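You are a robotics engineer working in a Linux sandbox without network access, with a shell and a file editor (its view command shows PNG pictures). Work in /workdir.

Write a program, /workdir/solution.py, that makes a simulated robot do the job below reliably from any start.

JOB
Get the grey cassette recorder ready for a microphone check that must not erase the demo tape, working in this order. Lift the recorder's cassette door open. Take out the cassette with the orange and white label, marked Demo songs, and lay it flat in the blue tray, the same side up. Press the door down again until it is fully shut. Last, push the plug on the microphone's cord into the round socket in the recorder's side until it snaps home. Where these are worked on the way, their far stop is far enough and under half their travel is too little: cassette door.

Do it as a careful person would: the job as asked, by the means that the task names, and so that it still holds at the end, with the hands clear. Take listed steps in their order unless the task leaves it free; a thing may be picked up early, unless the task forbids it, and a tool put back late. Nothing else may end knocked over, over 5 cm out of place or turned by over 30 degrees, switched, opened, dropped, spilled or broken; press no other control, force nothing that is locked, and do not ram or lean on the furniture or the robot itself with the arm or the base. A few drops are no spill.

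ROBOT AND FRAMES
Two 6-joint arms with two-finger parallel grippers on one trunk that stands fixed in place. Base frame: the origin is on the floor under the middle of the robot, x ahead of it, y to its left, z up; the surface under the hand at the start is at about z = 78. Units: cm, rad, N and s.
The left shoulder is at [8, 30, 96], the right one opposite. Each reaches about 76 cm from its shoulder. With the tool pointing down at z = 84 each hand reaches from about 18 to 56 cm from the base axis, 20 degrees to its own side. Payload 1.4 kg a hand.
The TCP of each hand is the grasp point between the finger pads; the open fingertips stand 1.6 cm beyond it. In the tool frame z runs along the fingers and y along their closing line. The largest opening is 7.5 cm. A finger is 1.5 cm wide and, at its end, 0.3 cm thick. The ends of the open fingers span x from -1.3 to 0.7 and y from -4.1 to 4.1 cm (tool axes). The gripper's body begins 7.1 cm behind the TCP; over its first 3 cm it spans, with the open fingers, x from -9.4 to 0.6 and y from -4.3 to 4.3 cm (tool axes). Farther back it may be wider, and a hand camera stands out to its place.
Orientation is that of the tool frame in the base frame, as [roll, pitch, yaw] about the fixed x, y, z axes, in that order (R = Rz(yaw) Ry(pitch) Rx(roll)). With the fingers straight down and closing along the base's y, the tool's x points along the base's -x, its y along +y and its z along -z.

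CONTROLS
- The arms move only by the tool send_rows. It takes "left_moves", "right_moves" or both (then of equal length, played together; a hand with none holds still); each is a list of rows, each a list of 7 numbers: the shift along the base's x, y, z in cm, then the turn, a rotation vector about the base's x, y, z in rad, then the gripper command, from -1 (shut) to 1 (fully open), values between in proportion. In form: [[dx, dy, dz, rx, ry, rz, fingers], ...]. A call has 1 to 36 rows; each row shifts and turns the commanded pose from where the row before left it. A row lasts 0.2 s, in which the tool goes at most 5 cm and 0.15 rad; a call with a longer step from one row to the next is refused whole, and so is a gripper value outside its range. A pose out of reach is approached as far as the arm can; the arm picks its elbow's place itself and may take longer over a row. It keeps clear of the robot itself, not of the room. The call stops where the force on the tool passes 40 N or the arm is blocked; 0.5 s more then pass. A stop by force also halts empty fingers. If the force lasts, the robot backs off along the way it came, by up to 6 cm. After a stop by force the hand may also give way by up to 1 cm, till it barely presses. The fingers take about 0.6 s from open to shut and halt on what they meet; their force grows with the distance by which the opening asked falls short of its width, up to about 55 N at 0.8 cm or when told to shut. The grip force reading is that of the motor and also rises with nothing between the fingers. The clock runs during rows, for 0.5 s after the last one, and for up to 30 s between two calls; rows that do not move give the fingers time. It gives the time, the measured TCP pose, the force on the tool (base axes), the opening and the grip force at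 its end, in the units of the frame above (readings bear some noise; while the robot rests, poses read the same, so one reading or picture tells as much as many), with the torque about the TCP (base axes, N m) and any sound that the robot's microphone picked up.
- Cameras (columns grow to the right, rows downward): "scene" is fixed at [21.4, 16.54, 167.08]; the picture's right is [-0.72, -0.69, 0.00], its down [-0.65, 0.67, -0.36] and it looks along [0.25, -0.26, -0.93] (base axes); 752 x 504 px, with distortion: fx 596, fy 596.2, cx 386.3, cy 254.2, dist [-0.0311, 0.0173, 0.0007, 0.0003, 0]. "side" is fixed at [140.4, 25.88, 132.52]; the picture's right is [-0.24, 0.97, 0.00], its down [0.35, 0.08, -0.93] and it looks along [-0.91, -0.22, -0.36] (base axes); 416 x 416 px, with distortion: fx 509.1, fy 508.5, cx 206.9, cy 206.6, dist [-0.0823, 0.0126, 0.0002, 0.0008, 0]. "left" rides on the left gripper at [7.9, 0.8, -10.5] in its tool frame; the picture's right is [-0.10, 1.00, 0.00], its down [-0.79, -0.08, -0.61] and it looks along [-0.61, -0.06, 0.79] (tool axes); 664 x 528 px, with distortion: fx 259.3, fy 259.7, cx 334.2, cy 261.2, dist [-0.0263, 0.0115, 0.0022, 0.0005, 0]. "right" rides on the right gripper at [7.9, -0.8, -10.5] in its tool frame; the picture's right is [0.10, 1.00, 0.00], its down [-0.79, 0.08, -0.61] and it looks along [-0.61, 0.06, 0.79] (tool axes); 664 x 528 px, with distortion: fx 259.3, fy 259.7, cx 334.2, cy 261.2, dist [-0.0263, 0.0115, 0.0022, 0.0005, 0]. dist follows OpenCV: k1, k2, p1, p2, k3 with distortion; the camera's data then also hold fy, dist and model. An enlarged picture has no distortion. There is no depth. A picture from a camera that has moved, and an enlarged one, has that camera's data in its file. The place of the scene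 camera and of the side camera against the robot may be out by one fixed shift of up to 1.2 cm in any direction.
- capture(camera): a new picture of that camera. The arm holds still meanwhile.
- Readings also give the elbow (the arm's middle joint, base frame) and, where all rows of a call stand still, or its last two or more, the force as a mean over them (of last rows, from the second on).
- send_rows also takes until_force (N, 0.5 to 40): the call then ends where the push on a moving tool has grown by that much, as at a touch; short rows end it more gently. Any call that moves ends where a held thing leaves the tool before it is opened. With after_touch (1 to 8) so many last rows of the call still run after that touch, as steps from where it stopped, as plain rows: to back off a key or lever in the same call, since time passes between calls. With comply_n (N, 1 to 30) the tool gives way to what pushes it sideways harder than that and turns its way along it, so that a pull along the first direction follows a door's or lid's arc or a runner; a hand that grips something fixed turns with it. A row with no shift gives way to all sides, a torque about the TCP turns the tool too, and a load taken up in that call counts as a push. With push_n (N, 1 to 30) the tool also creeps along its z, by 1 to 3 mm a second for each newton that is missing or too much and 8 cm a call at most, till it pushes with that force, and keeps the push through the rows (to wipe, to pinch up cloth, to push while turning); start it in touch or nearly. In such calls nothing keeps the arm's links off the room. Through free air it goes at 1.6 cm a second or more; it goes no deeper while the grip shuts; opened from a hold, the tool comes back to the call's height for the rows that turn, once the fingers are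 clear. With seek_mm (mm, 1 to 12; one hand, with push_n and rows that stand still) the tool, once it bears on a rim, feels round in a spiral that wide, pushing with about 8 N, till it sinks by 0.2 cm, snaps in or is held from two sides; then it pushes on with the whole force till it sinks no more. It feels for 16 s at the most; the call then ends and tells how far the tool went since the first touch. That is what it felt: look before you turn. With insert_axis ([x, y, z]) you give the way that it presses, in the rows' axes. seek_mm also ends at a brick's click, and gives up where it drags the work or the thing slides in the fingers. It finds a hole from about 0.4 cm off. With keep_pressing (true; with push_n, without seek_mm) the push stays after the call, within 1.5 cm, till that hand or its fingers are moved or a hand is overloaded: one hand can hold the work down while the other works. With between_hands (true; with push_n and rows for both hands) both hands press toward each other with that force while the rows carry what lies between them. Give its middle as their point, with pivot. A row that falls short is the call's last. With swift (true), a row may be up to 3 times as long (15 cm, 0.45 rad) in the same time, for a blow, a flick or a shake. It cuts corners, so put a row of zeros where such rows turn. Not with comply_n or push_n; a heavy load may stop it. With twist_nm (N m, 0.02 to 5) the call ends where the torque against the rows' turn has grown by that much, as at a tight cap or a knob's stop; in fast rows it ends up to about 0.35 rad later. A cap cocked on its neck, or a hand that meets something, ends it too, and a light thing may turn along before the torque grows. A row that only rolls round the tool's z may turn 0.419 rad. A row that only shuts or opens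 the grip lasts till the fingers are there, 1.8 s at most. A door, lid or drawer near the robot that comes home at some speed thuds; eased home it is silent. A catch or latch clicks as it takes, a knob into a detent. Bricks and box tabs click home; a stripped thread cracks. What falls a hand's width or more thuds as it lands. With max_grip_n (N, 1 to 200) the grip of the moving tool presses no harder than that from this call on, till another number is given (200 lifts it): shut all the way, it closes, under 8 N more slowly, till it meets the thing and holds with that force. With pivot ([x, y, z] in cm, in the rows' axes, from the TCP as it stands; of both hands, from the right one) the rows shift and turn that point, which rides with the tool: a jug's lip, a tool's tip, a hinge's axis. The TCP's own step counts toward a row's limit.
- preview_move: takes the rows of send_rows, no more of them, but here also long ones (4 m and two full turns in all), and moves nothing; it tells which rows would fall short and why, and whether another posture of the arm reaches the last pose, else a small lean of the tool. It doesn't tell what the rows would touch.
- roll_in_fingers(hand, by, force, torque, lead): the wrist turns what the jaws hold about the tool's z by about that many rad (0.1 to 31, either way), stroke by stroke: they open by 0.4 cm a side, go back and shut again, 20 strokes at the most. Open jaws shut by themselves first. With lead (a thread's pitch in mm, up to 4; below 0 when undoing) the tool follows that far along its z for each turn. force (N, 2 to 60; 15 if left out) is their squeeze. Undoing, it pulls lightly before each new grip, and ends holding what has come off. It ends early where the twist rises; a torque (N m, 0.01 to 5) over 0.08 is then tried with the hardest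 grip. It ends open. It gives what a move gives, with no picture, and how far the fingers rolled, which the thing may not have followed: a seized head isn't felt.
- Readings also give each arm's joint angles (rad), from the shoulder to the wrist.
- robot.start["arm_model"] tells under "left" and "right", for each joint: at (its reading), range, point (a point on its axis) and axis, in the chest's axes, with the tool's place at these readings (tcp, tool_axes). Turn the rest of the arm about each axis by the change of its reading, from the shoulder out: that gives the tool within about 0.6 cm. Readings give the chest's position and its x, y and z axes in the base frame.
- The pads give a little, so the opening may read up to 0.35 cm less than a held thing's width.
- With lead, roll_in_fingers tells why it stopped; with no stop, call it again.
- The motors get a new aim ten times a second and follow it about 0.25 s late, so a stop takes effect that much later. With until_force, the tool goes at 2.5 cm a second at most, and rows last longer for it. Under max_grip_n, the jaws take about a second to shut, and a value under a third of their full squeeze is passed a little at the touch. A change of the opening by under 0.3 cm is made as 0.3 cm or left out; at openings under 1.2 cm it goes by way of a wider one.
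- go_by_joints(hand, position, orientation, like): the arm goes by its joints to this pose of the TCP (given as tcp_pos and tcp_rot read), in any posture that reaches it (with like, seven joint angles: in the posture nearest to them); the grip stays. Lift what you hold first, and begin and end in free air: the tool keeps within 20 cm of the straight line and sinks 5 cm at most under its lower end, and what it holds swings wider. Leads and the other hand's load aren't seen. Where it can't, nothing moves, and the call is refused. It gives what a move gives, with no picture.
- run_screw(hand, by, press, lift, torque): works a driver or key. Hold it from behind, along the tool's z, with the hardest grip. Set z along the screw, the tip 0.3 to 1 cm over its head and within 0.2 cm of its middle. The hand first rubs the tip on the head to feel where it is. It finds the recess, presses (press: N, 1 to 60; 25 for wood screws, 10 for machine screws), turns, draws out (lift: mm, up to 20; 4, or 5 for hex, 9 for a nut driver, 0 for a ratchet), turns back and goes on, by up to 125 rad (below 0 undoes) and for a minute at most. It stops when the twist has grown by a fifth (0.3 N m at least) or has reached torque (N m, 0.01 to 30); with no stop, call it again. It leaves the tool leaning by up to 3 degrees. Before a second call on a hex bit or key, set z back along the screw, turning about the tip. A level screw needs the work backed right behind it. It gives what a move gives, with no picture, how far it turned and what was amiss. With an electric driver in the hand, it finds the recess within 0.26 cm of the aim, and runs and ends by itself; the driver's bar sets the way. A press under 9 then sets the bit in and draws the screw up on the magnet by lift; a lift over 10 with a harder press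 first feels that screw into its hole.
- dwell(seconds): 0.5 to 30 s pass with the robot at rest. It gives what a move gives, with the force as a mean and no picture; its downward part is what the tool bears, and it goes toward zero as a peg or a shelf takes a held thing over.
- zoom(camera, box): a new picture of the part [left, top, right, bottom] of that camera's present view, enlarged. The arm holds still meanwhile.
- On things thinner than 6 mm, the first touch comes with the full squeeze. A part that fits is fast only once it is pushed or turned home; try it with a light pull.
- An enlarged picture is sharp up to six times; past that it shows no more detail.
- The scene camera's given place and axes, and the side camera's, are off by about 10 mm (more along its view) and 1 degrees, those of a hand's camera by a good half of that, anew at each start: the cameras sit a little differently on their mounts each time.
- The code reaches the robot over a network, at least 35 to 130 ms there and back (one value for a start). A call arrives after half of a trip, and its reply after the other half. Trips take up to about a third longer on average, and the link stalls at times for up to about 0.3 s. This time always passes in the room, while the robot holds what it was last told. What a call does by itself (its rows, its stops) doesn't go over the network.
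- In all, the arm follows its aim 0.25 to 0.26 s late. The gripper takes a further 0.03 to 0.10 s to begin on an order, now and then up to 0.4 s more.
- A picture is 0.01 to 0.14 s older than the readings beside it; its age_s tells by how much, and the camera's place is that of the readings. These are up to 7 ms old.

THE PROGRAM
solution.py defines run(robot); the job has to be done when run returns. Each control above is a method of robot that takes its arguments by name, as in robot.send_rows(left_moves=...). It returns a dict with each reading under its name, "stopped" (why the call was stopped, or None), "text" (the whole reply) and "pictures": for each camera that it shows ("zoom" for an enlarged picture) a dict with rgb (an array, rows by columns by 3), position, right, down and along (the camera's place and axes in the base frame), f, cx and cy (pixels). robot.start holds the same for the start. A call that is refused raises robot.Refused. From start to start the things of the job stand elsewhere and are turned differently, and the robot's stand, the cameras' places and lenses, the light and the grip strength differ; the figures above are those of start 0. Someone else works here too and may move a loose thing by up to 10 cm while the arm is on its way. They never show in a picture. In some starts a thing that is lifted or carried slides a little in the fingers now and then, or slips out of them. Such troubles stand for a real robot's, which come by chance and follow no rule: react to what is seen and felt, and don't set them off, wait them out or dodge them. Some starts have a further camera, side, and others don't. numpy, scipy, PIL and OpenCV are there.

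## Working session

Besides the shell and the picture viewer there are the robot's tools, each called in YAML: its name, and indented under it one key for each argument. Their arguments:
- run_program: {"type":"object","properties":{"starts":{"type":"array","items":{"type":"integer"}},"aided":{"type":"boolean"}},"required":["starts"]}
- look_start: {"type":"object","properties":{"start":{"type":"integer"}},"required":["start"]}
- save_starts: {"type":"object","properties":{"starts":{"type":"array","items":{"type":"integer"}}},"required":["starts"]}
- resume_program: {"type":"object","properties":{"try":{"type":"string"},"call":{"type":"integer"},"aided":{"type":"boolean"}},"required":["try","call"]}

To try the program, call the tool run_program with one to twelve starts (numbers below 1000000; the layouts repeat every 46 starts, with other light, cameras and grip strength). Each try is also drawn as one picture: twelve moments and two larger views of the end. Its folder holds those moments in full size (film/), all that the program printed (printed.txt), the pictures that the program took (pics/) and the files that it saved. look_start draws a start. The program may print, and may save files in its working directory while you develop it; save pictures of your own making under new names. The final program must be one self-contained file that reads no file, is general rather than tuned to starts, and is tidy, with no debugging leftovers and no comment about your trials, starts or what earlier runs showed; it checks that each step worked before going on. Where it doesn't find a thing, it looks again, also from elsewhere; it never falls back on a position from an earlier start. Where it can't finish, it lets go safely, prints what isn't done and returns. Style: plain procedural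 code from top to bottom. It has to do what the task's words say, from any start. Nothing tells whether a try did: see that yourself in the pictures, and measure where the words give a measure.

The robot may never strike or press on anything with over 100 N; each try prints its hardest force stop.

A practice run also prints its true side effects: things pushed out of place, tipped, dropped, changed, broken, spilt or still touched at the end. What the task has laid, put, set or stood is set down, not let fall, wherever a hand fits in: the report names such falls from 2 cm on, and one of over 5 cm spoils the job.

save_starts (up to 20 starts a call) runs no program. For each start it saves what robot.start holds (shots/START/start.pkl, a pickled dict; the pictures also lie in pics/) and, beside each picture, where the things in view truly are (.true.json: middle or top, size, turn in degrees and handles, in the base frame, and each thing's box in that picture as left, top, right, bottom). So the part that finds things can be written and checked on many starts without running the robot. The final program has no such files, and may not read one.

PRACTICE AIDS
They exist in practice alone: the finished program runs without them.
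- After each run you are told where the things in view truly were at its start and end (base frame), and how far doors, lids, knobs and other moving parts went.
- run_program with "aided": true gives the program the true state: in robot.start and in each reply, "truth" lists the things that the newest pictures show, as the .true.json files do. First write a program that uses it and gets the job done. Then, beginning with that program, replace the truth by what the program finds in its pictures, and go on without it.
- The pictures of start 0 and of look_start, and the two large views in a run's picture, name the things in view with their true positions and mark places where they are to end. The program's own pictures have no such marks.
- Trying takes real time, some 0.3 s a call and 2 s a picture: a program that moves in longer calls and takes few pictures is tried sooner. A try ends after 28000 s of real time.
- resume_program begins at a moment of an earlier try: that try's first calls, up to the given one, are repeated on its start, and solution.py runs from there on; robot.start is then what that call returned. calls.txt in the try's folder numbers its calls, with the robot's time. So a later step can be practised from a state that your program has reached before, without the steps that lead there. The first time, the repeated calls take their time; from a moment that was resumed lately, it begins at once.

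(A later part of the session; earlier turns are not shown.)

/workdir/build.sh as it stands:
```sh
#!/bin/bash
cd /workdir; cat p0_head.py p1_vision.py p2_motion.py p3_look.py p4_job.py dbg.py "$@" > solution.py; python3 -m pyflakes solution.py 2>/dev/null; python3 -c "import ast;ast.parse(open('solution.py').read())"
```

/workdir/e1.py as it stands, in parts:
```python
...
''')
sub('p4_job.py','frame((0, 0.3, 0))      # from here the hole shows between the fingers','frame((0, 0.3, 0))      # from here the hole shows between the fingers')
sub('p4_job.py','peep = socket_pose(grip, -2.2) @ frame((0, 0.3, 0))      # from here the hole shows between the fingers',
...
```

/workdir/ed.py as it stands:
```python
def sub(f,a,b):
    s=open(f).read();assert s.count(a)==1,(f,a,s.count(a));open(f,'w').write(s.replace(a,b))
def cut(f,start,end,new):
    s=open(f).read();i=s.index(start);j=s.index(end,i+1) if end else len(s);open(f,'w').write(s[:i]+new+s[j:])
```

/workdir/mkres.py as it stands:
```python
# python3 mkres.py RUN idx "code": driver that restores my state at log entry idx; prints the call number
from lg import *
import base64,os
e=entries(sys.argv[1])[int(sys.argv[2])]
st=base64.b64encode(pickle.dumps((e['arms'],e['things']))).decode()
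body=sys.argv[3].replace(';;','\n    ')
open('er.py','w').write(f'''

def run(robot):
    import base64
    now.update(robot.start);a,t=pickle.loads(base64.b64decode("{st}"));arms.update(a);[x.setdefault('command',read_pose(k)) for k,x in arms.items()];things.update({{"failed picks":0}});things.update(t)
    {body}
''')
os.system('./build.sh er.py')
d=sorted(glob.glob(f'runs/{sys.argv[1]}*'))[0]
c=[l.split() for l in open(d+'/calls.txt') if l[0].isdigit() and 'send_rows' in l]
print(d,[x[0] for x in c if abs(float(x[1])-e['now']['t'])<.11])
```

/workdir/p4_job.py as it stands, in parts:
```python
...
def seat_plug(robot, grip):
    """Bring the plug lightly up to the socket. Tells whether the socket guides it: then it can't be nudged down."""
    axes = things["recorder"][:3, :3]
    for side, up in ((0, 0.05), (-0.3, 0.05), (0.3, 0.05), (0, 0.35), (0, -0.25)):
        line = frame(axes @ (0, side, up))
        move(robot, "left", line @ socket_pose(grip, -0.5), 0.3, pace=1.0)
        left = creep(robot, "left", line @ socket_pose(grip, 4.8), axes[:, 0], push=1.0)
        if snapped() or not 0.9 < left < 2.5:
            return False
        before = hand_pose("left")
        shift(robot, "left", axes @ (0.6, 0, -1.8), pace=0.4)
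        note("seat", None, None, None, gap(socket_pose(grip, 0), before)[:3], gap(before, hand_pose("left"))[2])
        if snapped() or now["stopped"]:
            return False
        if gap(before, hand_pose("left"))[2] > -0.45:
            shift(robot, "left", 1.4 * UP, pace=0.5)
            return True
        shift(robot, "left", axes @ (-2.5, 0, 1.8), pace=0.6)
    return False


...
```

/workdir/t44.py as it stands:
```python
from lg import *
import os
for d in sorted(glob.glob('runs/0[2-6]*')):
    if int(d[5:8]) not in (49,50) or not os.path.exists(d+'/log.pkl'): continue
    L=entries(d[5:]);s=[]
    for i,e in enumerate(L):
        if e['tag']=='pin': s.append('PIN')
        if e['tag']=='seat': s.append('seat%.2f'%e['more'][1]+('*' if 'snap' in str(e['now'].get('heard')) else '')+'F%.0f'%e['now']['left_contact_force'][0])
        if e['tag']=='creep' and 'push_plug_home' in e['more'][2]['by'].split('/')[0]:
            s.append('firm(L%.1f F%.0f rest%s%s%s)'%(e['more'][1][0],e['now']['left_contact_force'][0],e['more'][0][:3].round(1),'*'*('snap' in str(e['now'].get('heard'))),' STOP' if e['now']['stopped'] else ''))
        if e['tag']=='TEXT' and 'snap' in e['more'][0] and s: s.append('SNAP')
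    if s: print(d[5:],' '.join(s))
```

run_program:
  starts: [35,24,25,31,23,20]

```text
start 35: the program ran to its end; ended at 385 s after 374 calls; force stops 0; side effects: none; picture: runs/061_start35/film.png
truly, at the start (base frame, cm): cassette door middle [64.0, 7.6, 83.8], turned to -0.0 degrees (shut 0.0, open 100.0); cassette tape middle [62.1, 7.7, 84.5], turned 97.0 degrees; blue battery tray middle [52.7, -15.5, 78.7], turned 31.0 degrees; microphone plug middle [47.2, 10.1, 78.6], turned -100.0 degrees; recorder microphone socket middle [56.5, 7.0, 80.4], turned -90.0 degrees; microphone cord middle [45.6, 29.4, 79.0]; cassette recorder middle [64.0, 10.0, 80.5], turned 0.0 degrees; recorder mains cord middle [70.9, 24.1, 81.5]; usb stick middle [70.6, -32.5, 78.4], turned 90.0 degrees; microphone middle [58.6, 52.8, 79.9], turned 145.0 degrees; usb stick middle [70.6, -36.0, 78.4], turned 90.0 degrees; tempo weight middle [70.4, 46.7, 92.2], slid to 4.0 (shut 0.0, open 8.5); recorder record button middle [58.9, -0.6, 83.2], slid to -0.0 (shut 0.0, open 0.3); rechargeable battery middle [74.0, -27.0, 78.7], turned -180.0 degrees; rechargeable battery middle [74.0, -23.0, 78.7], turned -180.0 degrees; metronome pendulum middle [70.3, 49.8, 82.1], turned to 16.8 degrees (shut -36.0, open 36.0)
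truly, at the end (base frame, cm): cassette door middle [64.1, 7.6, 83.8], turned to -0.0 degrees (shut 0.0, open 100.0); cassette tape middle [53.1, -15.1, 78.8], turned -149.0 degrees; blue battery tray middle [52.9, -15.3, 78.7], turned 31.0 degrees; microphone plug middle [54.6, 7.0, 80.4], turned -90.0 degrees; recorder microphone socket middle [56.6, 7.0, 80.4], turned -90.0 degrees; microphone cord middle [51.5, 24.8, 78.6]; microphone middle [62.2, 49.9, 79.9], turned -85.0 degrees; usb stick middle [70.6, -36.0, 78.4], turned 90.0 degrees; usb stick middle [70.6, -32.5, 78.4], turned 90.0 degrees; recorder mains cord middle [70.9, 24.1, 81.5]; cassette recorder middle [64.1, 10.0, 80.5], turned 0.0 degrees; rechargeable battery middle [74.0, -27.0, 78.7], turned -180.0 degrees; recorder record button middle [59.0, -0.6, 83.2], slid to -0.0 (shut 0.0, open 0.3); rechargeable battery middle [74.0, -23.0, 78.7], turned -180.0 degrees; rechargeable battery middle [74.0, -20.0, 78.7], turned -180.0 degrees; metronome winding key middle [76.5, 42.9, 83.0], turned to -0.0 degrees (shut 0.0, open 360.0)
truly, parts that move: cassette door turns from 0 (shut) to 100 (open) degrees: -0 at the start, -0 to 100 on the way, -0 at the end; tempo weight slides from 0 (shut) to 85 (open) mm: 40 at the start, 40 to 40 on the way, 40 at the end; recorder record button slides from 0 (shut) to 3 (open) mm: -0 at the start, -0 to -0 on the way, -0 at the end; metronome pendulum turns from -36 (shut) to 36 (open) degrees: 16.8 at the start, 16.8 to 16.8 on the way, 16.8 at the end; recorder play button slides from 0 (shut) to 3 (open) mm: -0 at the start, -0 to -0 on the way, -0 at the end; recorder rewind button slides from 0 (shut) to 3 (open) mm: -0 at the start, -0 to -0 on the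 way, -0 at the end; recorder volume knob turns from 0 (shut) to 270 (open) degrees: 135 at the start, 135 to 135 on the way, 135 at the end; recorder stop button slides from 0 (shut) to 3 (open) mm: -0 at the start, -0 to -0 on the way, -0 at the end

start 24: the program ran to its end; ended at 336 s after 329 calls; force stops 0; side effects: none; picture: runs/061_start24/film.png
truly, at the start (base frame, cm): cassette door middle [59.0, 12.6, 83.8], turned to -0.0 degrees (shut 0.0, open 100.0); cassette tape middle [61.8, 12.8, 84.5], turned -88.0 degrees; blue battery tray middle [53.2, -20.6, 78.7], turned 117.0 degrees; microphone plug middle [42.2, 15.1, 78.6], turned -100.0 degrees; recorder microphone socket middle [51.5, 12.0, 80.4], turned -90.0 degrees; microphone cord middle [40.6, 34.4, 79.0]; cassette recorder middle [59.0, 15.0, 80.5], turned 0.0 degrees; recorder mains cord middle [65.9, 29.1, 81.5]; usb stick middle [65.6, -31.0, 78.4], turned 90.0 degrees; usb stick middle [65.6, -27.5, 78.4], turned 90.0 degrees; recorder record button middle [53.9, 4.4, 83.2], slid to -0.0 (shut 0.0, open 0.3); recorder play button middle [57.3, 4.4, 83.2], slid to -0.0 (shut 0.0, open 0.3); rechargeable battery middle [69.0, -22.0, 78.7], turned -180.0 degrees; rechargeable battery middle [69.0, -18.0, 78.7], turned -180.0 degrees; recorder rewind button middle [60.7, 4.4, 83.2], slid to -0.0 (shut 0.0, open 0.3); tempo weight middle [65.4, 51.7, 92.2], slid to 4.0 (shut 0.0, open 8.5)
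truly, at the end (base frame, cm): cassette door middle [59.0, 12.6, 83.8], turned to -0.0 degrees (shut 0.0, open 100.0); cassette tape middle [53.2, -20.6, 78.8], turned -63.0 degrees; blue battery tray middle [53.2, -20.6, 78.7], turned 117.0 degrees; microphone plug middle [49.5, 12.0, 80.4], turned -90.0 degrees; recorder microphone socket middle [51.5, 12.0, 80.4], turned -90.0 degrees; microphone cord middle [46.5, 29.8, 78.7]; usb stick middle [65.6, -31.0, 78.4], turned 90.0 degrees; cassette recorder middle [59.0, 15.0, 80.5], turned 0.0 degrees; usb stick middle [65.6, -27.5, 78.4], turned 90.0 degrees; recorder mains cord middle [65.9, 29.1, 81.5]; microphone middle [57.2, 55.0, 79.9], turned -86.0 degrees; tempo weight middle [65.4, 51.8, 92.2], slid to 4.0 (shut 0.0, open 8.5); recorder record button middle [53.9, 4.4, 83.2], slid to -0.0 (shut 0.0, open 0.3); metronome catch middle [63.4, 53.4, 81.5], slid to 1.59 (shut 0.0, open 1.6); rechargeable battery middle [69.0, -22.0, 78.7], turned -180.0 degrees; recorder play button middle [57.3, 4.4, 83.2], slid to -0.0 (shut 0.0, open 0.3)
truly, parts that move: cassette door turns from 0 (shut) to 100 (open) degrees: -0 at the start, -0 to 97.9 on the way, -0 at the end; recorder record button slides from 0 (shut) to 3 (open) mm: -0 at the start, -0 to -0 on the way, -0 at the end; recorder play button slides from 0 (shut) to 3 (open) mm: -0 at the start, -0 to -0 on the way, -0 at the end; recorder rewind button slides from 0 (shut) to 3 (open) mm: -0 at the start, -0 to -0 on the way, -0 at the end; tempo weight slides from 0 (shut) to 85 (open) mm: 40 at the start, 40 to 40 on the way, 40 at the end; recorder volume knob turns from 0 (shut) to 270 (open) degrees: 135 at the start, 135 to 136.8 on the way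, 136.8 at the end; recorder stop button slides from 0 (shut) to 3 (open) mm: -0 at the start, -0 to -0 on the way, -0 at the end; metronome catch slides from 0 (shut) to 16 (open) mm: 15.9 at the start, 15.9 to 15.9 on the way, 15.9 at the end

start 25: the program ran to its end; ended at 309 s after 299 calls; force stops 0; side effects: none; picture: runs/061_start25/film.png
truly, at the start (base frame, cm): cassette door middle [59.0, 7.6, 83.8], turned to -0.0 degrees (shut 0.0, open 100.0); cassette tape middle [58.9, 6.9, 84.5], turned 169.0 degrees; blue battery tray middle [62.7, -9.7, 78.7], turned 165.0 degrees; microphone plug middle [42.2, 10.1, 78.6], turned -100.0 degrees; recorder microphone socket middle [51.5, 7.0, 80.4], turned -90.0 degrees; microphone cord middle [40.6, 29.4, 79.0]; recorder mains cord middle [65.9, 24.1, 81.5]; usb stick middle [65.6, -32.5, 78.4], turned 90.0 degrees; usb stick middle [65.6, -36.0, 78.4], turned 90.0 degrees; cassette recorder middle [59.0, 10.0, 80.5], turned 0.0 degrees; microphone middle [53.6, 52.8, 79.9], turned 145.0 degrees; metronome catch middle [63.4, 48.4, 81.5], slid to 1.59 (shut 0.0, open 1.6); tempo weight middle [65.4, 46.7, 92.2], slid to 4.0 (shut 0.0, open 8.5); rechargeable battery middle [69.0, -27.0, 78.7], turned -180.0 degrees; rechargeable battery middle [69.0, -23.0, 78.7], turned -180.0 degrees; rechargeable battery middle [69.0, -20.0, 78.7], turned -180.0 degrees
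truly, at the end (base frame, cm): cassette door middle [59.0, 7.6, 83.8], turned to -0.0 degrees (shut 0.0, open 100.0); cassette tape middle [63.0, -10.1, 78.8], turned 165.0 degrees; blue battery tray middle [62.5, -10.0, 78.7], turned 165.0 degrees; microphone plug middle [49.5, 7.0, 80.4], turned -90.0 degrees; recorder microphone socket middle [51.5, 7.0, 80.4], turned -90.0 degrees; microphone cord middle [46.5, 24.9, 78.7]; microphone middle [57.2, 50.0, 79.9], turned -89.0 degrees; tempo weight middle [65.4, 46.8, 92.2], slid to 4.0 (shut 0.0, open 8.5); usb stick middle [65.6, -32.5, 78.4], turned 90.0 degrees; usb stick middle [65.6, -36.0, 78.4], turned 90.0 degrees; recorder mains cord middle [65.9, 24.1, 81.5]; metronome catch middle [63.4, 48.4, 81.5], slid to 1.59 (shut 0.0, open 1.6); cassette recorder middle [59.0, 10.0, 80.5], turned 0.0 degrees; metronome pendulum middle [65.3, 49.8, 82.1], turned to 16.8 degrees (shut -36.0, open 36.0); rechargeable battery middle [69.0, -27.0, 78.7], turned -180.0 degrees; rechargeable battery middle [69.0, -23.0, 78.7], turned -180.0 degrees
truly, parts that move: cassette door turns from 0 (shut) to 100 (open) degrees: -0 at the start, -0 to 97.9 on the way, -0 at the end; metronome catch slides from 0 (shut) to 16 (open) mm: 15.9 at the start, 15.9 to 15.9 on the way, 15.9 at the end; tempo weight slides from 0 (shut) to 85 (open) mm: 40 at the start, 40 to 40 on the way, 40 at the end; recorder record button slides from 0 (shut) to 3 (open) mm: -0 at the start, -0 to -0 on the way, -0 at the end; recorder play button slides from 0 (shut) to 3 (open) mm: -0 at the start, -0 to -0 on the way, -0 at the end; recorder rewind button slides from 0 (shut) to 3 (open) mm: -0 at the start, -0 to -0 on the way, -0 at the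 end; recorder volume knob turns from 0 (shut) to 270 (open) degrees: 135 at the start, 135 to 135 on the way, 135 at the end; recorder stop button slides from 0 (shut) to 3 (open) mm: -0 at the start, -0 to -0 on the way, -0 at the end

start 31: the program ran to its end; ended at 501 s after 477 calls; force stops 0; side effects: none; picture: runs/061_start31/film.png
truly, at the start (base frame, cm): cassette door middle [54.0, 7.6, 83.8], turned to -0.0 degrees (shut 0.0, open 100.0); cassette tape middle [51.7, 8.2, 84.5], turned -97.0 degrees; blue battery tray middle [49.6, -26.8, 78.7], turned -174.0 degrees; microphone plug middle [37.2, 10.1, 78.6], turned -100.0 degrees; recorder microphone socket middle [46.5, 7.0, 80.4], turned -90.0 degrees; microphone cord middle [35.6, 29.4, 79.0]; recorder mains cord middle [60.9, 24.1, 81.5]; usb stick middle [60.6, -32.5, 78.4], turned 90.0 degrees; usb stick middle [60.6, -36.0, 78.4], turned 90.0 degrees; cassette recorder middle [54.0, 10.0, 80.5], turned 0.0 degrees; rechargeable battery middle [64.0, -27.0, 78.7], turned -180.0 degrees; tempo weight middle [60.4, 46.7, 92.2], slid to 4.0 (shut 0.0, open 8.5); rechargeable battery middle [64.0, -23.0, 78.7], turned -180.0 degrees; metronome catch middle [58.4, 48.4, 81.5], slid to 1.59 (shut 0.0, open 1.6); microphone middle [48.6, 52.8, 79.9], turned 145.0 degrees; rechargeable battery middle [64.0, -20.0, 78.7], turned -180.0 degrees
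truly, at the end (base frame, cm): cassette door middle [54.1, 7.6, 83.8], turned to -0.0 degrees (shut 0.0, open 100.0); cassette tape middle [50.0, -27.4, 78.8], turned 7.0 degrees; blue battery tray middle [49.9, -27.2, 78.7], turned -174.0 degrees; microphone plug middle [44.6, 6.9, 80.4], turned -90.0 degrees; recorder microphone socket middle [46.6, 6.9, 80.4], turned -90.0 degrees; microphone cord middle [41.4, 24.8, 78.7]; microphone middle [52.0, 50.1, 79.9], turned -134.0 degrees; usb stick middle [60.6, -36.0, 78.4], turned 90.0 degrees; usb stick middle [60.6, -32.5, 78.4], turned 90.0 degrees; recorder mains cord middle [60.9, 24.1, 81.5]; cassette recorder middle [54.1, 10.0, 80.5], turned 0.0 degrees; rechargeable battery middle [64.0, -27.0, 78.7], turned -180.0 degrees; rechargeable battery middle [64.0, -23.0, 78.7], turned -180.0 degrees; rechargeable battery middle [64.0, -20.0, 78.7], turned -180.0 degrees; recorder record button middle [49.0, -0.7, 83.2], slid to -0.0 (shut 0.0, open 0.3); recorder play button middle [52.4, -0.6, 83.2], slid to -0.0 (shut 0.0, open 0.3)
truly, parts that move: cassette door turns from 0 (shut) to 100 (open) degrees: -0 at the start, -0 to 100 on the way, -0 at the end; tempo weight slides from 0 (shut) to 85 (open) mm: 40 at the start, 40 to 40 on the way, 40 at the end; metronome catch slides from 0 (shut) to 16 (open) mm: 15.9 at the start, 15.9 to 15.9 on the way, 15.9 at the end; recorder record button slides from 0 (shut) to 3 (open) mm: -0 at the start, -0 to -0 on the way, -0 at the end; recorder play button slides from 0 (shut) to 3 (open) mm: -0 at the start, -0 to -0 on the way, -0 at the end; recorder rewind button slides from 0 (shut) to 3 (open) mm: -0 at the start, -0 to -0 on the way, -0 at the end;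 recorder volume knob turns from 0 (shut) to 270 (open) degrees: 135 at the start, 135 to 135 on the way, 135 at the end; recorder stop button slides from 0 (shut) to 3 (open) mm: -0 at the start, -0 to -0 on the way, -0 at the end

start 23: the program ran to its end; ended at 397 s after 376 calls; force stops 0; side effects: none; picture: runs/061_start23/film.png
truly, at the start (base frame, cm): cassette door middle [69.0, 2.6, 83.8], turned to -0.0 degrees (shut 0.0, open 100.0); cassette tape middle [67.3, 3.0, 84.5], turned -80.0 degrees; blue battery tray middle [54.6, -24.9, 78.7], turned 111.0 degrees; microphone plug middle [52.2, 5.1, 78.6], turned -100.0 degrees; recorder microphone socket middle [61.5, 2.0, 80.4], turned -90.0 degrees; microphone cord middle [50.6, 24.4, 79.0]; microphone middle [63.6, 47.8, 79.9], turned 145.0 degrees; recorder record button middle [63.9, -5.6, 83.2], slid to -0.0 (shut 0.0, open 0.3); metronome catch middle [73.4, 43.4, 81.5], slid to 1.59 (shut 0.0, open 1.6); recorder play button middle [67.3, -5.6, 83.2], slid to -0.0 (shut 0.0, open 0.3); tempo weight middle [75.4, 41.7, 92.2], slid to 4.0 (shut 0.0, open 8.5); usb stick middle [75.6, -37.5, 78.4], turned 90.0 degrees; recorder mains cord middle [75.9, 19.1, 81.5]; metronome pendulum middle [75.3, 44.8, 82.1], turned to 16.8 degrees (shut -36.0, open 36.0); usb stick middle [75.6, -41.0, 78.4], turned 90.0 degrees; cassette recorder middle [69.0, 5.0, 80.5], turned 0.0 degrees
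truly, at the end (base frame, cm): cassette door middle [69.6, 2.5, 83.8], turned to -0.0 degrees (shut 0.0, open 100.0); cassette tape middle [54.4, -25.0, 78.8], turned -67.0 degrees; blue battery tray middle [54.3, -24.9, 78.7], turned 112.0 degrees; microphone plug middle [60.1, 1.5, 80.4], turned -88.0 degrees; recorder microphone socket middle [62.1, 1.6, 80.4], turned -88.0 degrees; microphone cord middle [56.9, 19.5, 78.7]; microphone middle [67.3, 44.8, 79.9], turned -78.0 degrees; recorder record button middle [64.8, -5.9, 83.2], slid to -0.0 (shut 0.0, open 0.3); tempo weight middle [75.4, 41.8, 92.2], slid to 4.0 (shut 0.0, open 8.5); metronome catch middle [73.4, 43.4, 81.5], slid to 1.59 (shut 0.0, open 1.6); metronome pendulum middle [75.3, 44.8, 82.1], turned to 16.8 degrees (shut -36.0, open 36.0); recorder play button middle [68.2, -5.8, 83.2], slid to -0.0 (shut 0.0, open 0.3); usb stick middle [75.6, -37.5, 78.4], turned 90.0 degrees; usb stick middle [75.6, -41.0, 78.4], turned 90.0 degrees; recorder rewind button middle [71.6, -5.6, 83.2], slid to -0.0 (shut 0.0, open 0.3); rechargeable battery middle [79.0, -32.0, 78.7], turned -180.0 degrees
truly, parts that move: cassette door turns from 0 (shut) to 100 (open) degrees: -0 at the start, -0 to 96.7 on the way, -0 at the end; recorder record button slides from 0 (shut) to 3 (open) mm: -0 at the start, -0 to -0 on the way, -0 at the end; metronome catch slides from 0 (shut) to 16 (open) mm: 15.9 at the start, 15.9 to 15.9 on the way, 15.9 at the end; recorder play button slides from 0 (shut) to 3 (open) mm: -0 at the start, -0 to -0 on the way, -0 at the end; tempo weight slides from 0 (shut) to 85 (open) mm: 40 at the start, 40 to 40 on the way, 40 at the end; metronome pendulum turns from -36 (shut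) to 36 (open) degrees: 16.8 at the start, 16.8 to 16.8 on the way, 16.8 at the end; recorder rewind button slides from 0 (shut) to 3 (open) mm: -0 at the start, -0 to -0 on the way, -0 at the end; recorder volume knob turns from 0 (shut) to 270 (open) degrees: 135 at the start, 135 to 135 on the way, 135 at the end

start 20: the program ran to its end; ended at 445 s after 449 calls; force stops 0; side effects: none; picture: runs/061_start20/film.png
truly, at the start (base frame, cm): cassette door middle [69.0, 2.6, 83.8], turned to -0.0 degrees (shut 0.0, open 100.0); cassette tape middle [69.8, 2.8, 84.5], turned -9.0 degrees; blue battery tray middle [56.8, -17.1, 78.7], turned 48.0 degrees; microphone plug middle [52.2, 5.1, 78.6], turned -100.0 degrees; recorder microphone socket middle [61.5, 2.0, 80.4], turned -90.0 degrees; microphone cord middle [50.6, 24.4, 79.0]; microphone middle [63.6, 47.8, 79.9], turned 145.0 degrees; recorder record button middle [63.9, -5.6, 83.2], slid to -0.0 (shut 0.0, open 0.3); recorder play button middle [67.3, -5.6, 83.2], slid to -0.0 (shut 0.0, open 0.3); tempo weight middle [75.4, 41.7, 92.2], slid to 4.0 (shut 0.0, open 8.5); usb stick middle [75.6, -37.5, 78.4], turned 90.0 degrees; recorder mains cord middle [75.9, 19.1, 81.5]; usb stick middle [75.6, -41.0, 78.4], turned 90.0 degrees; metronome pendulum middle [75.3, 44.8, 82.1], turned to 16.8 degrees (shut -36.0, open 36.0); cassette recorder middle [69.0, 5.0, 80.5], turned 0.0 degrees; recorder rewind button middle [70.7, -5.6, 83.2], slid to -0.0 (shut 0.0, open 0.3)
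truly, at the end (base frame, cm): cassette door middle [69.0, 2.6, 83.8], turned to -0.0 degrees (shut 0.0, open 100.0); cassette tape middle [56.4, -16.6, 78.8], turned 50.0 degrees; blue battery tray middle [56.0, -17.2, 78.7], turned 49.0 degrees; microphone plug middle [59.5, 2.0, 80.4], turned -90.0 degrees; recorder microphone socket middle [61.5, 2.0, 80.4], turned -90.0 degrees; microphone cord middle [56.5, 19.9, 78.7]; microphone middle [67.2, 45.1, 79.9], turned -110.0 degrees; usb stick middle [75.6, -37.5, 78.4], turned 90.0 degrees; usb stick middle [75.6, -41.0, 78.4], turned 90.0 degrees; recorder mains cord middle [75.9, 19.1, 81.5]; recorder record button middle [63.9, -5.6, 83.2], slid to -0.0 (shut 0.0, open 0.3); rechargeable battery middle [79.0, -32.0, 78.7], turned -180.0 degrees; cassette recorder middle [69.0, 5.0, 80.5], turned 0.0 degrees; rechargeable battery middle [79.0, -28.0, 78.7], turned -180.0 degrees; recorder play button middle [67.3, -5.6, 83.2], slid to -0.0 (shut 0.0, open 0.3); rechargeable battery middle [79.0, -25.0, 78.7], turned -180.0 degrees
truly, parts that move: cassette door turns from 0 (shut) to 100 (open) degrees: -0 at the start, -0 to 97 on the way, -0 at the end; recorder record button slides from 0 (shut) to 3 (open) mm: -0 at the start, -0 to -0 on the way, -0 at the end; recorder play button slides from 0 (shut) to 3 (open) mm: -0 at the start, -0 to -0 on the way, -0 at the end; tempo weight slides from 0 (shut) to 85 (open) mm: 40 at the start, 40 to 40 on the way, 40 at the end; metronome pendulum turns from -36 (shut) to 36 (open) degrees: 16.8 at the start, 16.8 to 16.8 on the way, 16.8 at the end; recorder rewind button slides from 0 (shut) to 3 (open) mm: -0 at the start, -0 to -0 on the way, -0 at the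 end; recorder volume knob turns from 0 (shut) to 270 (open) degrees: 135 at the start, 135 to 135 on the way, 135 at the end; recorder stop button slides from 0 (shut) to 3 (open) mm: -0 at the start, -0 to -0 on the way, -0 at the end
```

View /workdir/runs/061_start31/film.png

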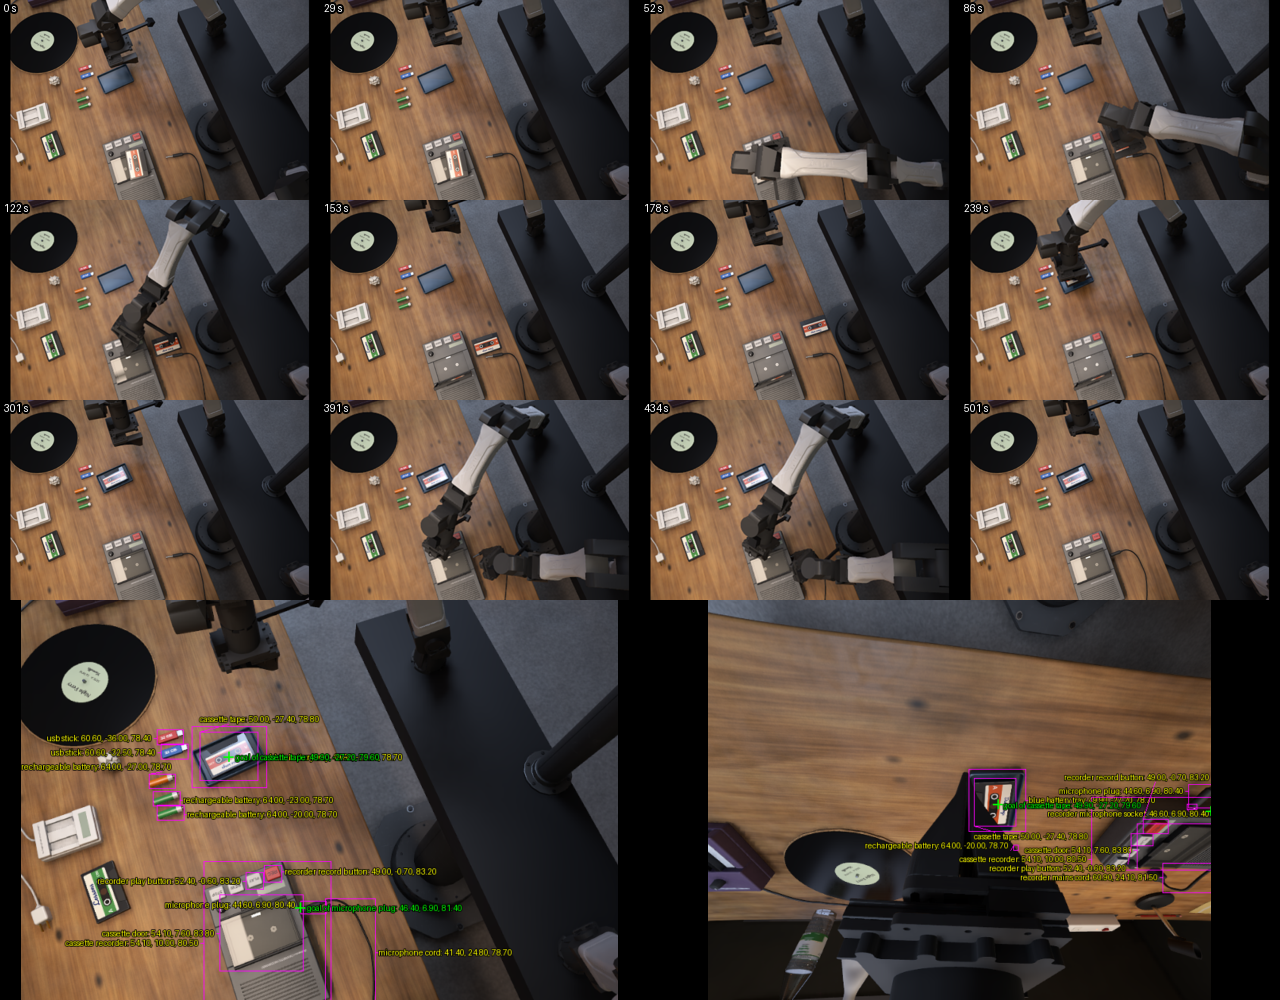

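```bash
cd /workdir && sed -i 's/not in (49,50)/not in (61,)/' t44.py && python3 t44.py; python3 sm.py 061 -s | cut -c1-600; ls runs/061_start31/film | head -30
```

```text
061_start20 PIN seat-1.14F-15 seat-1.06F-10 seat-0.05F-22 SNAP firm(L4.1 F-18 rest[ 0.6 -0.2 -0.1]*)
061_start23 PIN seat-0.94F-15 seat-1.05F-13 seat-0.21F-23 SNAP firm(L3.0 F-21 rest[ 0.6 -0.3  0. ]*)
061_start24 PIN SNAP seat-0.34*F-18
061_start25 PIN seat-0.35F-20 SNAP firm(L3.3 F-22 rest[ 0.6 -0.3  0.1]*)
061_start31 PIN seat-0.50F-21 seat-1.14F-11 seat-1.14F-12 seat-0.33F-15 firm(L4.6 F-12 rest[ 0.3 -0.2  1.2]) PIN seat-0.29F-17 SNAP firm(L5.1 F-16 rest[ 0.6 -0.2  0.1]*)
061_start35 PIN seat-0.22F-21 SNAP firm(L3.3 F-23 rest[ 0.7 -0.1  0.1]*)
061_start20 |3:find |6:clear left60 |22:open 29:MISSr1.9 31:MISSr2.8 33:MISSr2.5 35:MISSr2.6 37:stopped in row 1 (right hand): the arm was blocked (hand on  door87 |43:open door99 |57:lay right30 |65:lay right20 tray[0.7 0.1 0.1] |84:shut 86:click door0 |92:plug press5N seat[ 3.51 -0.05 -0.17]-1.1 seat[ 3.46 -0.38 -0.24]-1.1 seat[ 3.33  0.24 -0.  ]-0.0 110:snap[-18   8  13] 
     fingers=0.83(1) recorder@s=0.74(2) look=0.46(80) cassette@s=0.12(7) cassette=0.7(81) cassette near=0.33(63) cassette held=0.41(16) tray@s=0.92(58) tray=0.71(75) tray near=0.67(77) plug@s=0.68(93) plug=0.7(95) plug near=0.54(96) socket=0.53(102) pin=0.52(103) plug home=0.32(113)
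061_start23 |3:find |6:clear left65 14:SLID[ 0.26 -0.    0.51] [-0.1 -7.7 -0. ] 15:SLID[ 0.11 -0.    0.57] [-0.1 -7.5 -0. ] |20:open door97 |38:lay right35 tray[0.1 0.1 0.1] |57:shut 59:click door0 |65:plug press6N seat[ 3.4  -0.07 -0.36]-0.9 seat[ 3.39 -0.34 -0.29]-1.0 seat[3.27 0.28 0.02]-0.2 83:snap[-21  10  13] 
     fingers=0.86(1) recorder@s=0.73(2) look=0.0(53) cassette@s=0.88(7) cassette=0.72(19) cassette near=0.71(44) cassette held=0.46(14) tray@s=0.85(39) tray=0.81(48) tray near=0.7(50) plug@s=0.68(66) plug=0.71(68) plug near=0.56(69) socket=0.49(75) pin=0.56(76) plug home=0.35(86)
061_start24 |3:find |6:clear left55 14:SLID[ 0.11  0.02 -0.17] [-0.1  3.5 -0.1] 15:SLID[ 0.15  0.02 -0.12] [ 0.1  3.2 -0.1] |20:open door98 |38:lay right30 tray[-0.   0.   0.1] |57:shut 59:click door0 |65:plug press6N 78:snap[-18  10  17] seat[ 2.7  -0.05 -0.02]-0.3 
     fingers=0.81(0) recorder@s=0.65(2) look=0.0(53) cassette@s=0.87(7) cassette=0.74(19) cassette near=0.72(11) cassette held=0.49(14) tray@s=0.9(39) tray=0.82(48) tray near=0.72(50) plug@s=0.66(66) plug=0.74(68) plug near=0.63(69) socket=0.47(75) pin=0.55(76) plug home=0.31(81)
061_start25 |3:find |6:clear left30 14:stopped in row 5 (left hand): the held thing left the tool;  15:LOST |17:clear |19:open door99 |37:lay right35 tray[ 0.4 -0.   0.1] |56:shut 58:click door0 |64:plug press7N seat[ 2.76  0.06 -0.02]-0.3 78:snap[-22   9  15] 
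     fingers=0.87(0) recorder@s=0.64(2) look=0.5(5) cassette@s=0.8(18) cassette=0.68(53) cassette near=0.69(43) tray@s=0.87(38) cassette held=0.68(46) tray=0.76(47) tray near=0.7(49) plug@s=0.7(65) plug=0.72(67) plug near=0.63(68) socket=0.44(74) pin=0.46(75) plug home=0.3(81)
061_start31 |3:find |6:clear left15 9:MISSl4.4 |21:open door101 |39:lay right15 |47:lay right15 56:stopped in row 1 (right hand): the held thing left the tool; 57:LOST |59:lay right15 tray[ 0.1 -0.1  0.1] |78:shut 80:click door0 |86:plug press6N seat[ 2.7   0.05 -0.02]-0.5 seat[ 2.97 -0.32 -0.27]-1.1 seat[ 2.9   0.34 -0.31]-1.1 seat[ 2.77  0.01 -0.06]-0.3 seat[ 2.87  0.04 -0.07]-0.3 113:snap[-16  12  21] 
     fingers=0.83(1) recorder@s=0.65(2) look=0.42(74) cassette@s=0.79(48) cassette=0.78(64) cassette near=0.14(45) cassette held=0.68(16) tray@s=0.82(40) tray=0.76(69) tray near=0.63(71) plug@s=0.7(87) plug=0.72(89) plug near=0.63(90) socket=0.33(109) pin=0.44(110) plug home=0.37(116)
061_start35 |3:find |6:clear left60 14:stopped in row 6 (left hand): the held thing left the tool;  15:LOST |17:clear left55 25:SLID[ 0.05 -0.01 -0.1 ] [-0.3 -3.3 -0. ] |31:open door102 |49:lay right25 tray[0.2 0.1 0.1] |68:shut 70:click door0 |76:plug press4N seat[ 2.76 -0.08  0.04]-0.2 90:snap[-23   9  15] 
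     fingers=0.81(1) recorder@s=0.65(2) look=0.36(20) cassette@s=0.68(18) cassette=0.67(30) cassette near=0.68(22) cassette held=0.49(25) tray@s=0.87(50) tray=0.8(59) tray near=0.72(61) plug@s=0.63(77) plug=0.72(79) plug near=0.64(80) socket=0.4(86) pin=0.54(87) plug home=0.33(93)
00_0s.png
01_29s.png
02_52s.png
03_86s.png
04_122s.png
05_153s.png
06_178s.png
07_239s.png
08_301s.png
09_391s.png
10_434s.png
11_501s.png
```

```bash
cd /workdir && python3 lg.py 061_start25 8:19 -f | cut -c1-260; echo; python3 lg.py 061_start35 11:19 -f | cut -c1-260; echo; python3 lg.py 061_start31 52:61 -f | cut -c1-260; ls runs/061_start24/pics | head -8; ls runs/061_start24/pics | tail -4
```

```text
8 t22.9 plan  left 30.00 [ 2.16 -0.    1.28] y-0.0 l:7.50[3.9, 0.4, -0.1] r:7.50[1.0, 0.7, 1.8] 
9 t28.1 look left [59.2  10.07 78.18] y0.5 0.62 [ 0.2   0.28 -0.2 ] [ 0.2 -0.3 -0.2] l:7.50[-4.7, 3.7, 0.2] r:7.50[0.7, 0.6, 1.4] 
10 t28.1 cassette left [59.41  7.28 84.49] y169.5 0.79 l:7.50[-4.7, 3.7, 0.2] r:7.50[0.7, 0.6, 1.4] 
11 t31.1 cassette near left [59.4   7.17 84.51] y169.5 0.75 [ 0.01  0.11 -0.02] [ 0.  -0.1  0. ] l:7.50[-6.9, 3.6, -1.9] r:7.50[0.7, 0.1, 1.6] 
12 t39.4 creep  [0.05 0.03 0.03] [ 0.1 -0.1  0.1] [ 0.04  0.23 -0.67] [0.3 0.3 0.2] glide/pick_cassette l:7.50[0.8, -0.6, 2.0] r:7.50[0.3, 0.4, 1.3] 
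13 t41.6 gripped   l:6.28[2.5, -1.2, 2.4] r:7.50[-0.1, -0.3, 1.1] 
14 t46.5 TEXT  stopped in row 5 (left hand): the held thing left the tool; the commanded pose is now the measured one ['stopped in row 5 (left hand)'] l:4.39[-0.6, 2.0, -1.5] r:7.50[0.2, -0.9, 0.3] stopped in row 5 (left hand): the held thing left the tool; th
15 t46.5 LOST   l:4.39[-0.6, 2.0, -1.5] r:7.50[0.2, -0.9, 0.3] stopped in row 5 (left hand): the held thing left the tool; the commanded pose is now the measured one
16 t50.4 recorder scene [59.48 10.38 78.  ] y0.3 0.66 l:0.00[-5.7, -1.4, -1.8] r:7.50[-0.2, 0.0, 0.1] 
17 t50.4 STEP clear the door   l:0.00[-5.7, -1.4, -1.8] r:7.50[-0.2, 0.0, 0.1] 
18 t50.4 cassette scene [44.75  4.6  78.39] y158.5 0.80 l:0.00[-5.7, -1.4, -1.8] r:7.50[-0.2, 0.0, 0.1] 

11 t35.1 cassette near left [63.14  9.15 84.55] y96.3 0.72 [ 0.01 -0.12  0.23] [-0.1 -0.2  0.1] l:7.49[-15.3, -0.4, -1.0] r:7.49[0.5, 0.7, 0.9] 
12 t42.6 creep  [-0.12  0.11 -0.04] [0.6 0.3 0.2] [-0.11  0.34 -0.52] [0.7 0.7 0.4] glide/pick_cassette l:7.49[-1.0, 0.5, 1.0] r:7.49[0.8, -0.1, 0.9] 
13 t44.8 gripped   l:6.31[-3.7, -0.1, -0.9] r:7.49[0.8, 0.9, -0.4] 
14 t47.1 TEXT  stopped in row 6 (left hand): the held thing left the tool; the commanded pose is now the measured one ['stopped in row 6 (left hand)'] l:4.33[12.9, 0.6, 0.2] r:7.49[0.1, -0.2, -0.3] stopped in row 6 (left hand): the held thing left the tool; th
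15 t49.0 LOST   l:0.00[13.8, -0.3, 0.3] r:7.49[0.5, 0.0, 0.1] 
16 t53.4 recorder scene [65.32 10.77 78.  ] y-0.4 0.65 l:0.00[5.1, -0.4, 0.2] r:7.49[-0.4, 0.8, 0.8] 
17 t53.4 STEP clear the door   l:0.00[5.1, -0.4, 0.2] r:7.49[-0.4, 0.8, 0.8] 
18 t53.4 cassette scene [62.88  8.57 84.51] y96.5 0.68 l:0.00[5.1, -0.4, 0.2] r:7.49[-0.4, 0.8, 0.8] 

52 t183.8 cassette right [34.5   0.82 78.48] y-2.6 0.84 l:6.91[-0.9, -0.1, 0.1] r:7.49[1.0, -0.4, 2.6] 
53 t186.5 cassette near right [34.52  0.65 78.42] y-2.8 0.85 [-0.02  0.18  0.06] [ 0.  -0.3  0.3] l:6.91[-1.1, -1.1, -0.9] r:7.49[0.4, 0.6, 3.4] 
54 t193.4 creep  [0.14 0.17 0.07] [ 0.5 -0.4 -0.1] [-0.09  0.   -0.41] [-0.2  0.2 -0.3] glide/pick_cassette l:6.91[-1.5, -0.7, -1.0] r:7.49[-0.8, -1.3, 0.4] 
55 t195.6 gripped   l:6.91[-1.1, 0.9, 0.3] r:6.30[-1.7, -2.8, 0.2] 
56 t200.1 TEXT  stopped in row 1 (right hand): the held thing left the tool; the commanded pose is now the measured one ['stopped in row 1 (right hand)'] l:6.91[0.5, -0.3, -0.3] r:4.21[0.2, 1.8, -0.5] stopped in row 1 (right hand): the held thing left the tool
57 t200.1 LOST   l:6.91[0.5, -0.3, -0.3] r:4.21[0.2, 1.8, -0.5] stopped in row 1 (right hand): the held thing left the tool; the commanded pose is now the measured one
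58 t204.6 recorder scene [53.96 11.02 77.99] y-0.2 0.74 l:6.91[-0.2, 0.9, -0.6] r:0.00[-4.0, 1.0, -0.3] 
59 t204.6 STEP lay the cassette in the tray   l:6.91[-0.2, 0.9, -0.6] r:0.00[-4.0, 1.0, -0.3] 
60 t204.6 cassette scene [33.17  0.91 78.19] y-15.6 0.79 l:6.91[-0.2, 0.9, -0.6] r:0.00[-4.0, 1.0, -0.3] 
000_left.json
000_left.png
000_right.json
000_right.png
000_scene.json
000_scene.png
000_side.json
000_side.png
363_left.json
363_left.png
364_zoom.json
364_zoom.png
```

```bash
cd /workdir && python3 - <<'E'
from ed import *
sub('p4_job.py','((0, 0.05), (-0.3, 0.05), (0.3, 0.05), (0, 0.35), (0, -0.25))','((0.1, 0.05), (0.38, 0.05), (-0.2, 0.05), (0.1, 0.35), (0.1, -0.25))')
sub('p4_job.py','[2] > -0.45:','[2] > -0.7:')
E
python3 mkres.py 061_start24 81 "set_grip(robot,'left',7.5);;go_home(robot);;robot.capture(camera='side');;robot.zoom(camera='side',box=[200,100,415,315])"; tail -3 runs/061_start24/calls.txt
```

```text
runs/061_start24 ['325']
327 331.9 s zoom
328 333.0 s send_rows
329 335.5 s send_rows
```

resume_program:
  try: "061_start24"
  call: 325

```text
start 24: the program ran to its end; ended at 336 s after 5 calls; force stops 0; side effects: none; picture: runs/062_start24/film.png
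truly, at the start (base frame, cm): cassette door middle [59.0, 12.6, 83.8], turned to -0.0 degrees (shut 0.0, open 100.0); cassette tape middle [61.8, 12.8, 84.5], turned -88.0 degrees; blue battery tray middle [53.2, -20.6, 78.7], turned 117.0 degrees; microphone plug middle [42.2, 15.1, 78.6], turned -100.0 degrees; recorder microphone socket middle [51.5, 12.0, 80.4], turned -90.0 degrees; microphone cord middle [40.6, 34.4, 79.0]; cassette recorder middle [59.0, 15.0, 80.5], turned 0.0 degrees; recorder mains cord middle [65.9, 29.1, 81.5]; usb stick middle [65.6, -31.0, 78.4], turned 90.0 degrees; usb stick middle [65.6, -27.5, 78.4], turned 90.0 degrees; recorder record button middle [53.9, 4.4, 83.2], slid to -0.0 (shut 0.0, open 0.3); recorder play button middle [57.3, 4.4, 83.2], slid to -0.0 (shut 0.0, open 0.3); rechargeable battery middle [69.0, -22.0, 78.7], turned -180.0 degrees; rechargeable battery middle [69.0, -18.0, 78.7], turned -180.0 degrees; recorder rewind button middle [60.7, 4.4, 83.2], slid to -0.0 (shut 0.0, open 0.3); tempo weight middle [65.4, 51.7, 92.2], slid to 4.0 (shut 0.0, open 8.5)
truly, at the end (base frame, cm): cassette door middle [59.0, 12.6, 83.8], turned to -0.0 degrees (shut 0.0, open 100.0); cassette tape middle [53.2, -20.6, 78.8], turned -63.0 degrees; blue battery tray middle [53.2, -20.6, 78.7], turned 117.0 degrees; microphone plug middle [49.5, 12.0, 80.4], turned -90.0 degrees; recorder microphone socket middle [51.5, 12.0, 80.4], turned -90.0 degrees; microphone cord middle [46.5, 29.8, 78.7]; usb stick middle [65.6, -31.0, 78.4], turned 90.0 degrees; cassette recorder middle [59.0, 15.0, 80.5], turned 0.0 degrees; usb stick middle [65.6, -27.5, 78.4], turned 90.0 degrees; recorder mains cord middle [65.9, 29.1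, 81.5]; microphone middle [57.2, 55.0, 79.9], turned -86.0 degrees; tempo weight middle [65.4, 51.8, 92.2], slid to 4.0 (shut 0.0, open 8.5); recorder record button middle [53.9, 4.4, 83.2], slid to -0.0 (shut 0.0, open 0.3); metronome catch middle [63.4, 53.4, 81.5], slid to 1.59 (shut 0.0, open 1.6); rechargeable battery middle [69.0, -22.0, 78.7], turned -180.0 degrees; recorder play button middle [57.3, 4.4, 83.2], slid to -0.0 (shut 0.0, open 0.3)
truly, parts that move: cassette door turns from 0 (shut) to 100 (open) degrees: -0 at the start, -0 to 97.9 on the way, -0 at the end; recorder record button slides from 0 (shut) to 3 (open) mm: -0 at the start, -0 to -0 on the way, -0 at the end; recorder play button slides from 0 (shut) to 3 (open) mm: -0 at the start, -0 to -0 on the way, -0 at the end; recorder rewind button slides from 0 (shut) to 3 (open) mm: -0 at the start, -0 to -0 on the way, -0 at the end; tempo weight slides from 0 (shut) to 85 (open) mm: 40 at the start, 40 to 40 on the way, 40 at the end; recorder volume knob turns from 0 (shut) to 270 (open) degrees: 135 at the start, 135 to 136.8 on the way, 136.8 at the end; recorder stop button slides from 0 (shut) to 3 (open) mm: -0 at the start, -0 to -0 on the way, -0 at the end; metronome catch slides from 0 (shut) to 16 (open) mm: 15.9 at the start, 15.9 to 15.9 on the way, 15.9 at the end
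```

```bash
cd /workdir && ls runs/062_start24/pics; python3 - <<'E'
import cv2,glob,numpy as np
a=cv2.imread('/workdir/runs/061_start24/pics/000_side.png');b=cv2.imread(sorted(glob.glob('/workdir/runs/062_start24/pics/*side.png'))[-1])
cv2.imwrite('/workdir/v/d.png',cv2.resize(np.hstack([a,b]),None,fx=2,fy=2,interpolation=cv2.INTER_CUBIC))
E
```

```text
368_side.json
368_side.png
369_zoom.json
369_zoom.png
```

View /workdir/v/d.png

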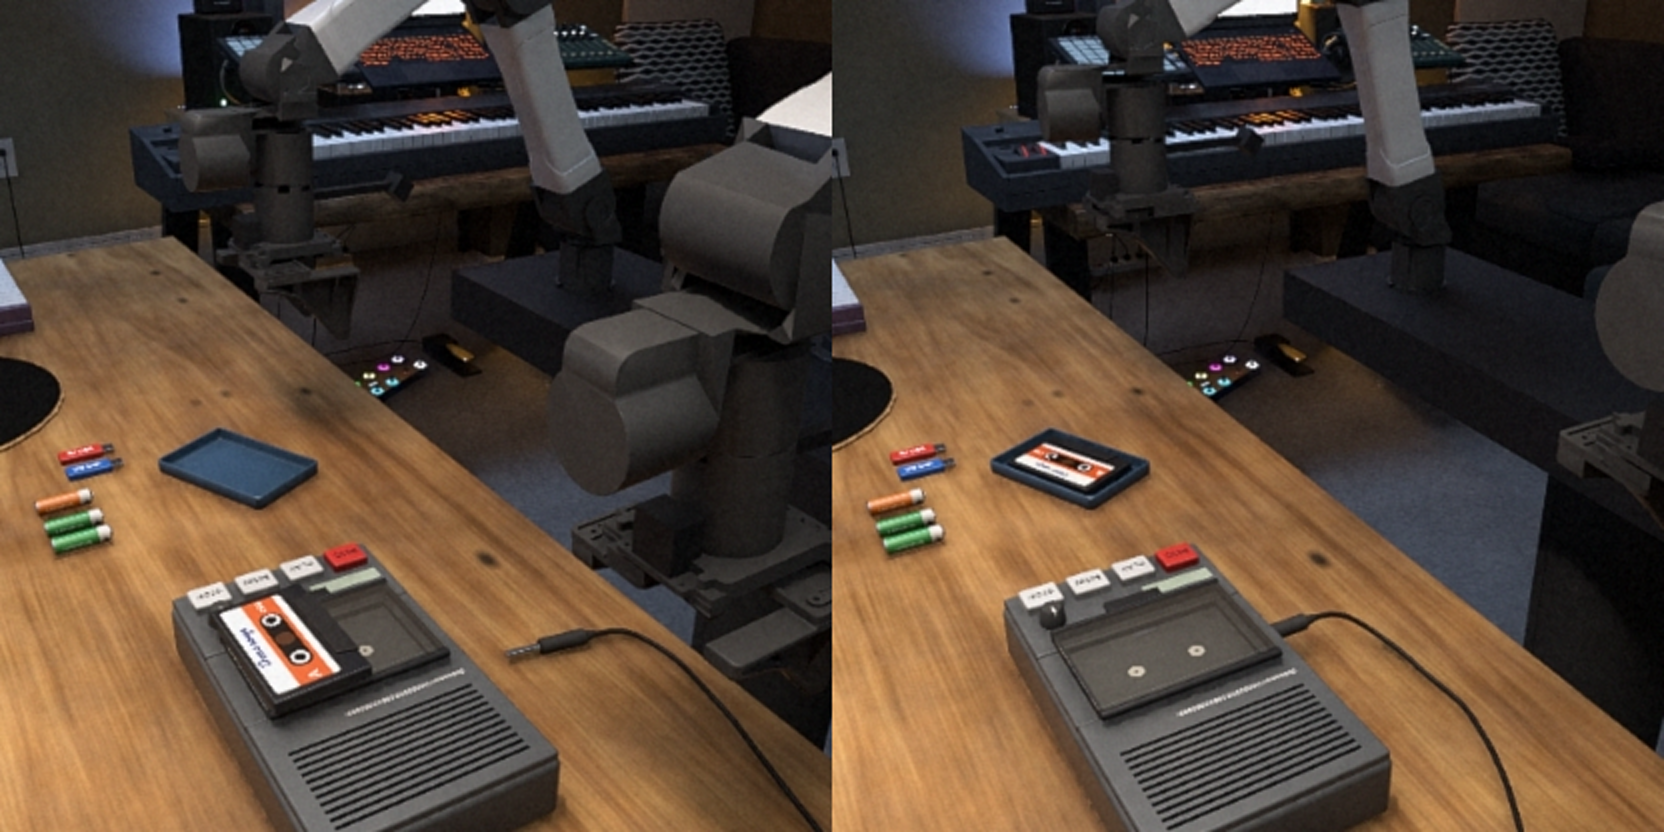

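```bash
cd /workdir && python3 mkres.py 061_start24 81 "set_grip(robot,'left',7.5);;go_home(robot);;move(robot,'left',tool_pose((39.7,29.8,88.5),0,0,point=(0,0,0)));;robot.capture(camera='left')"
```

```text
runs/061_start24 ['325']
```

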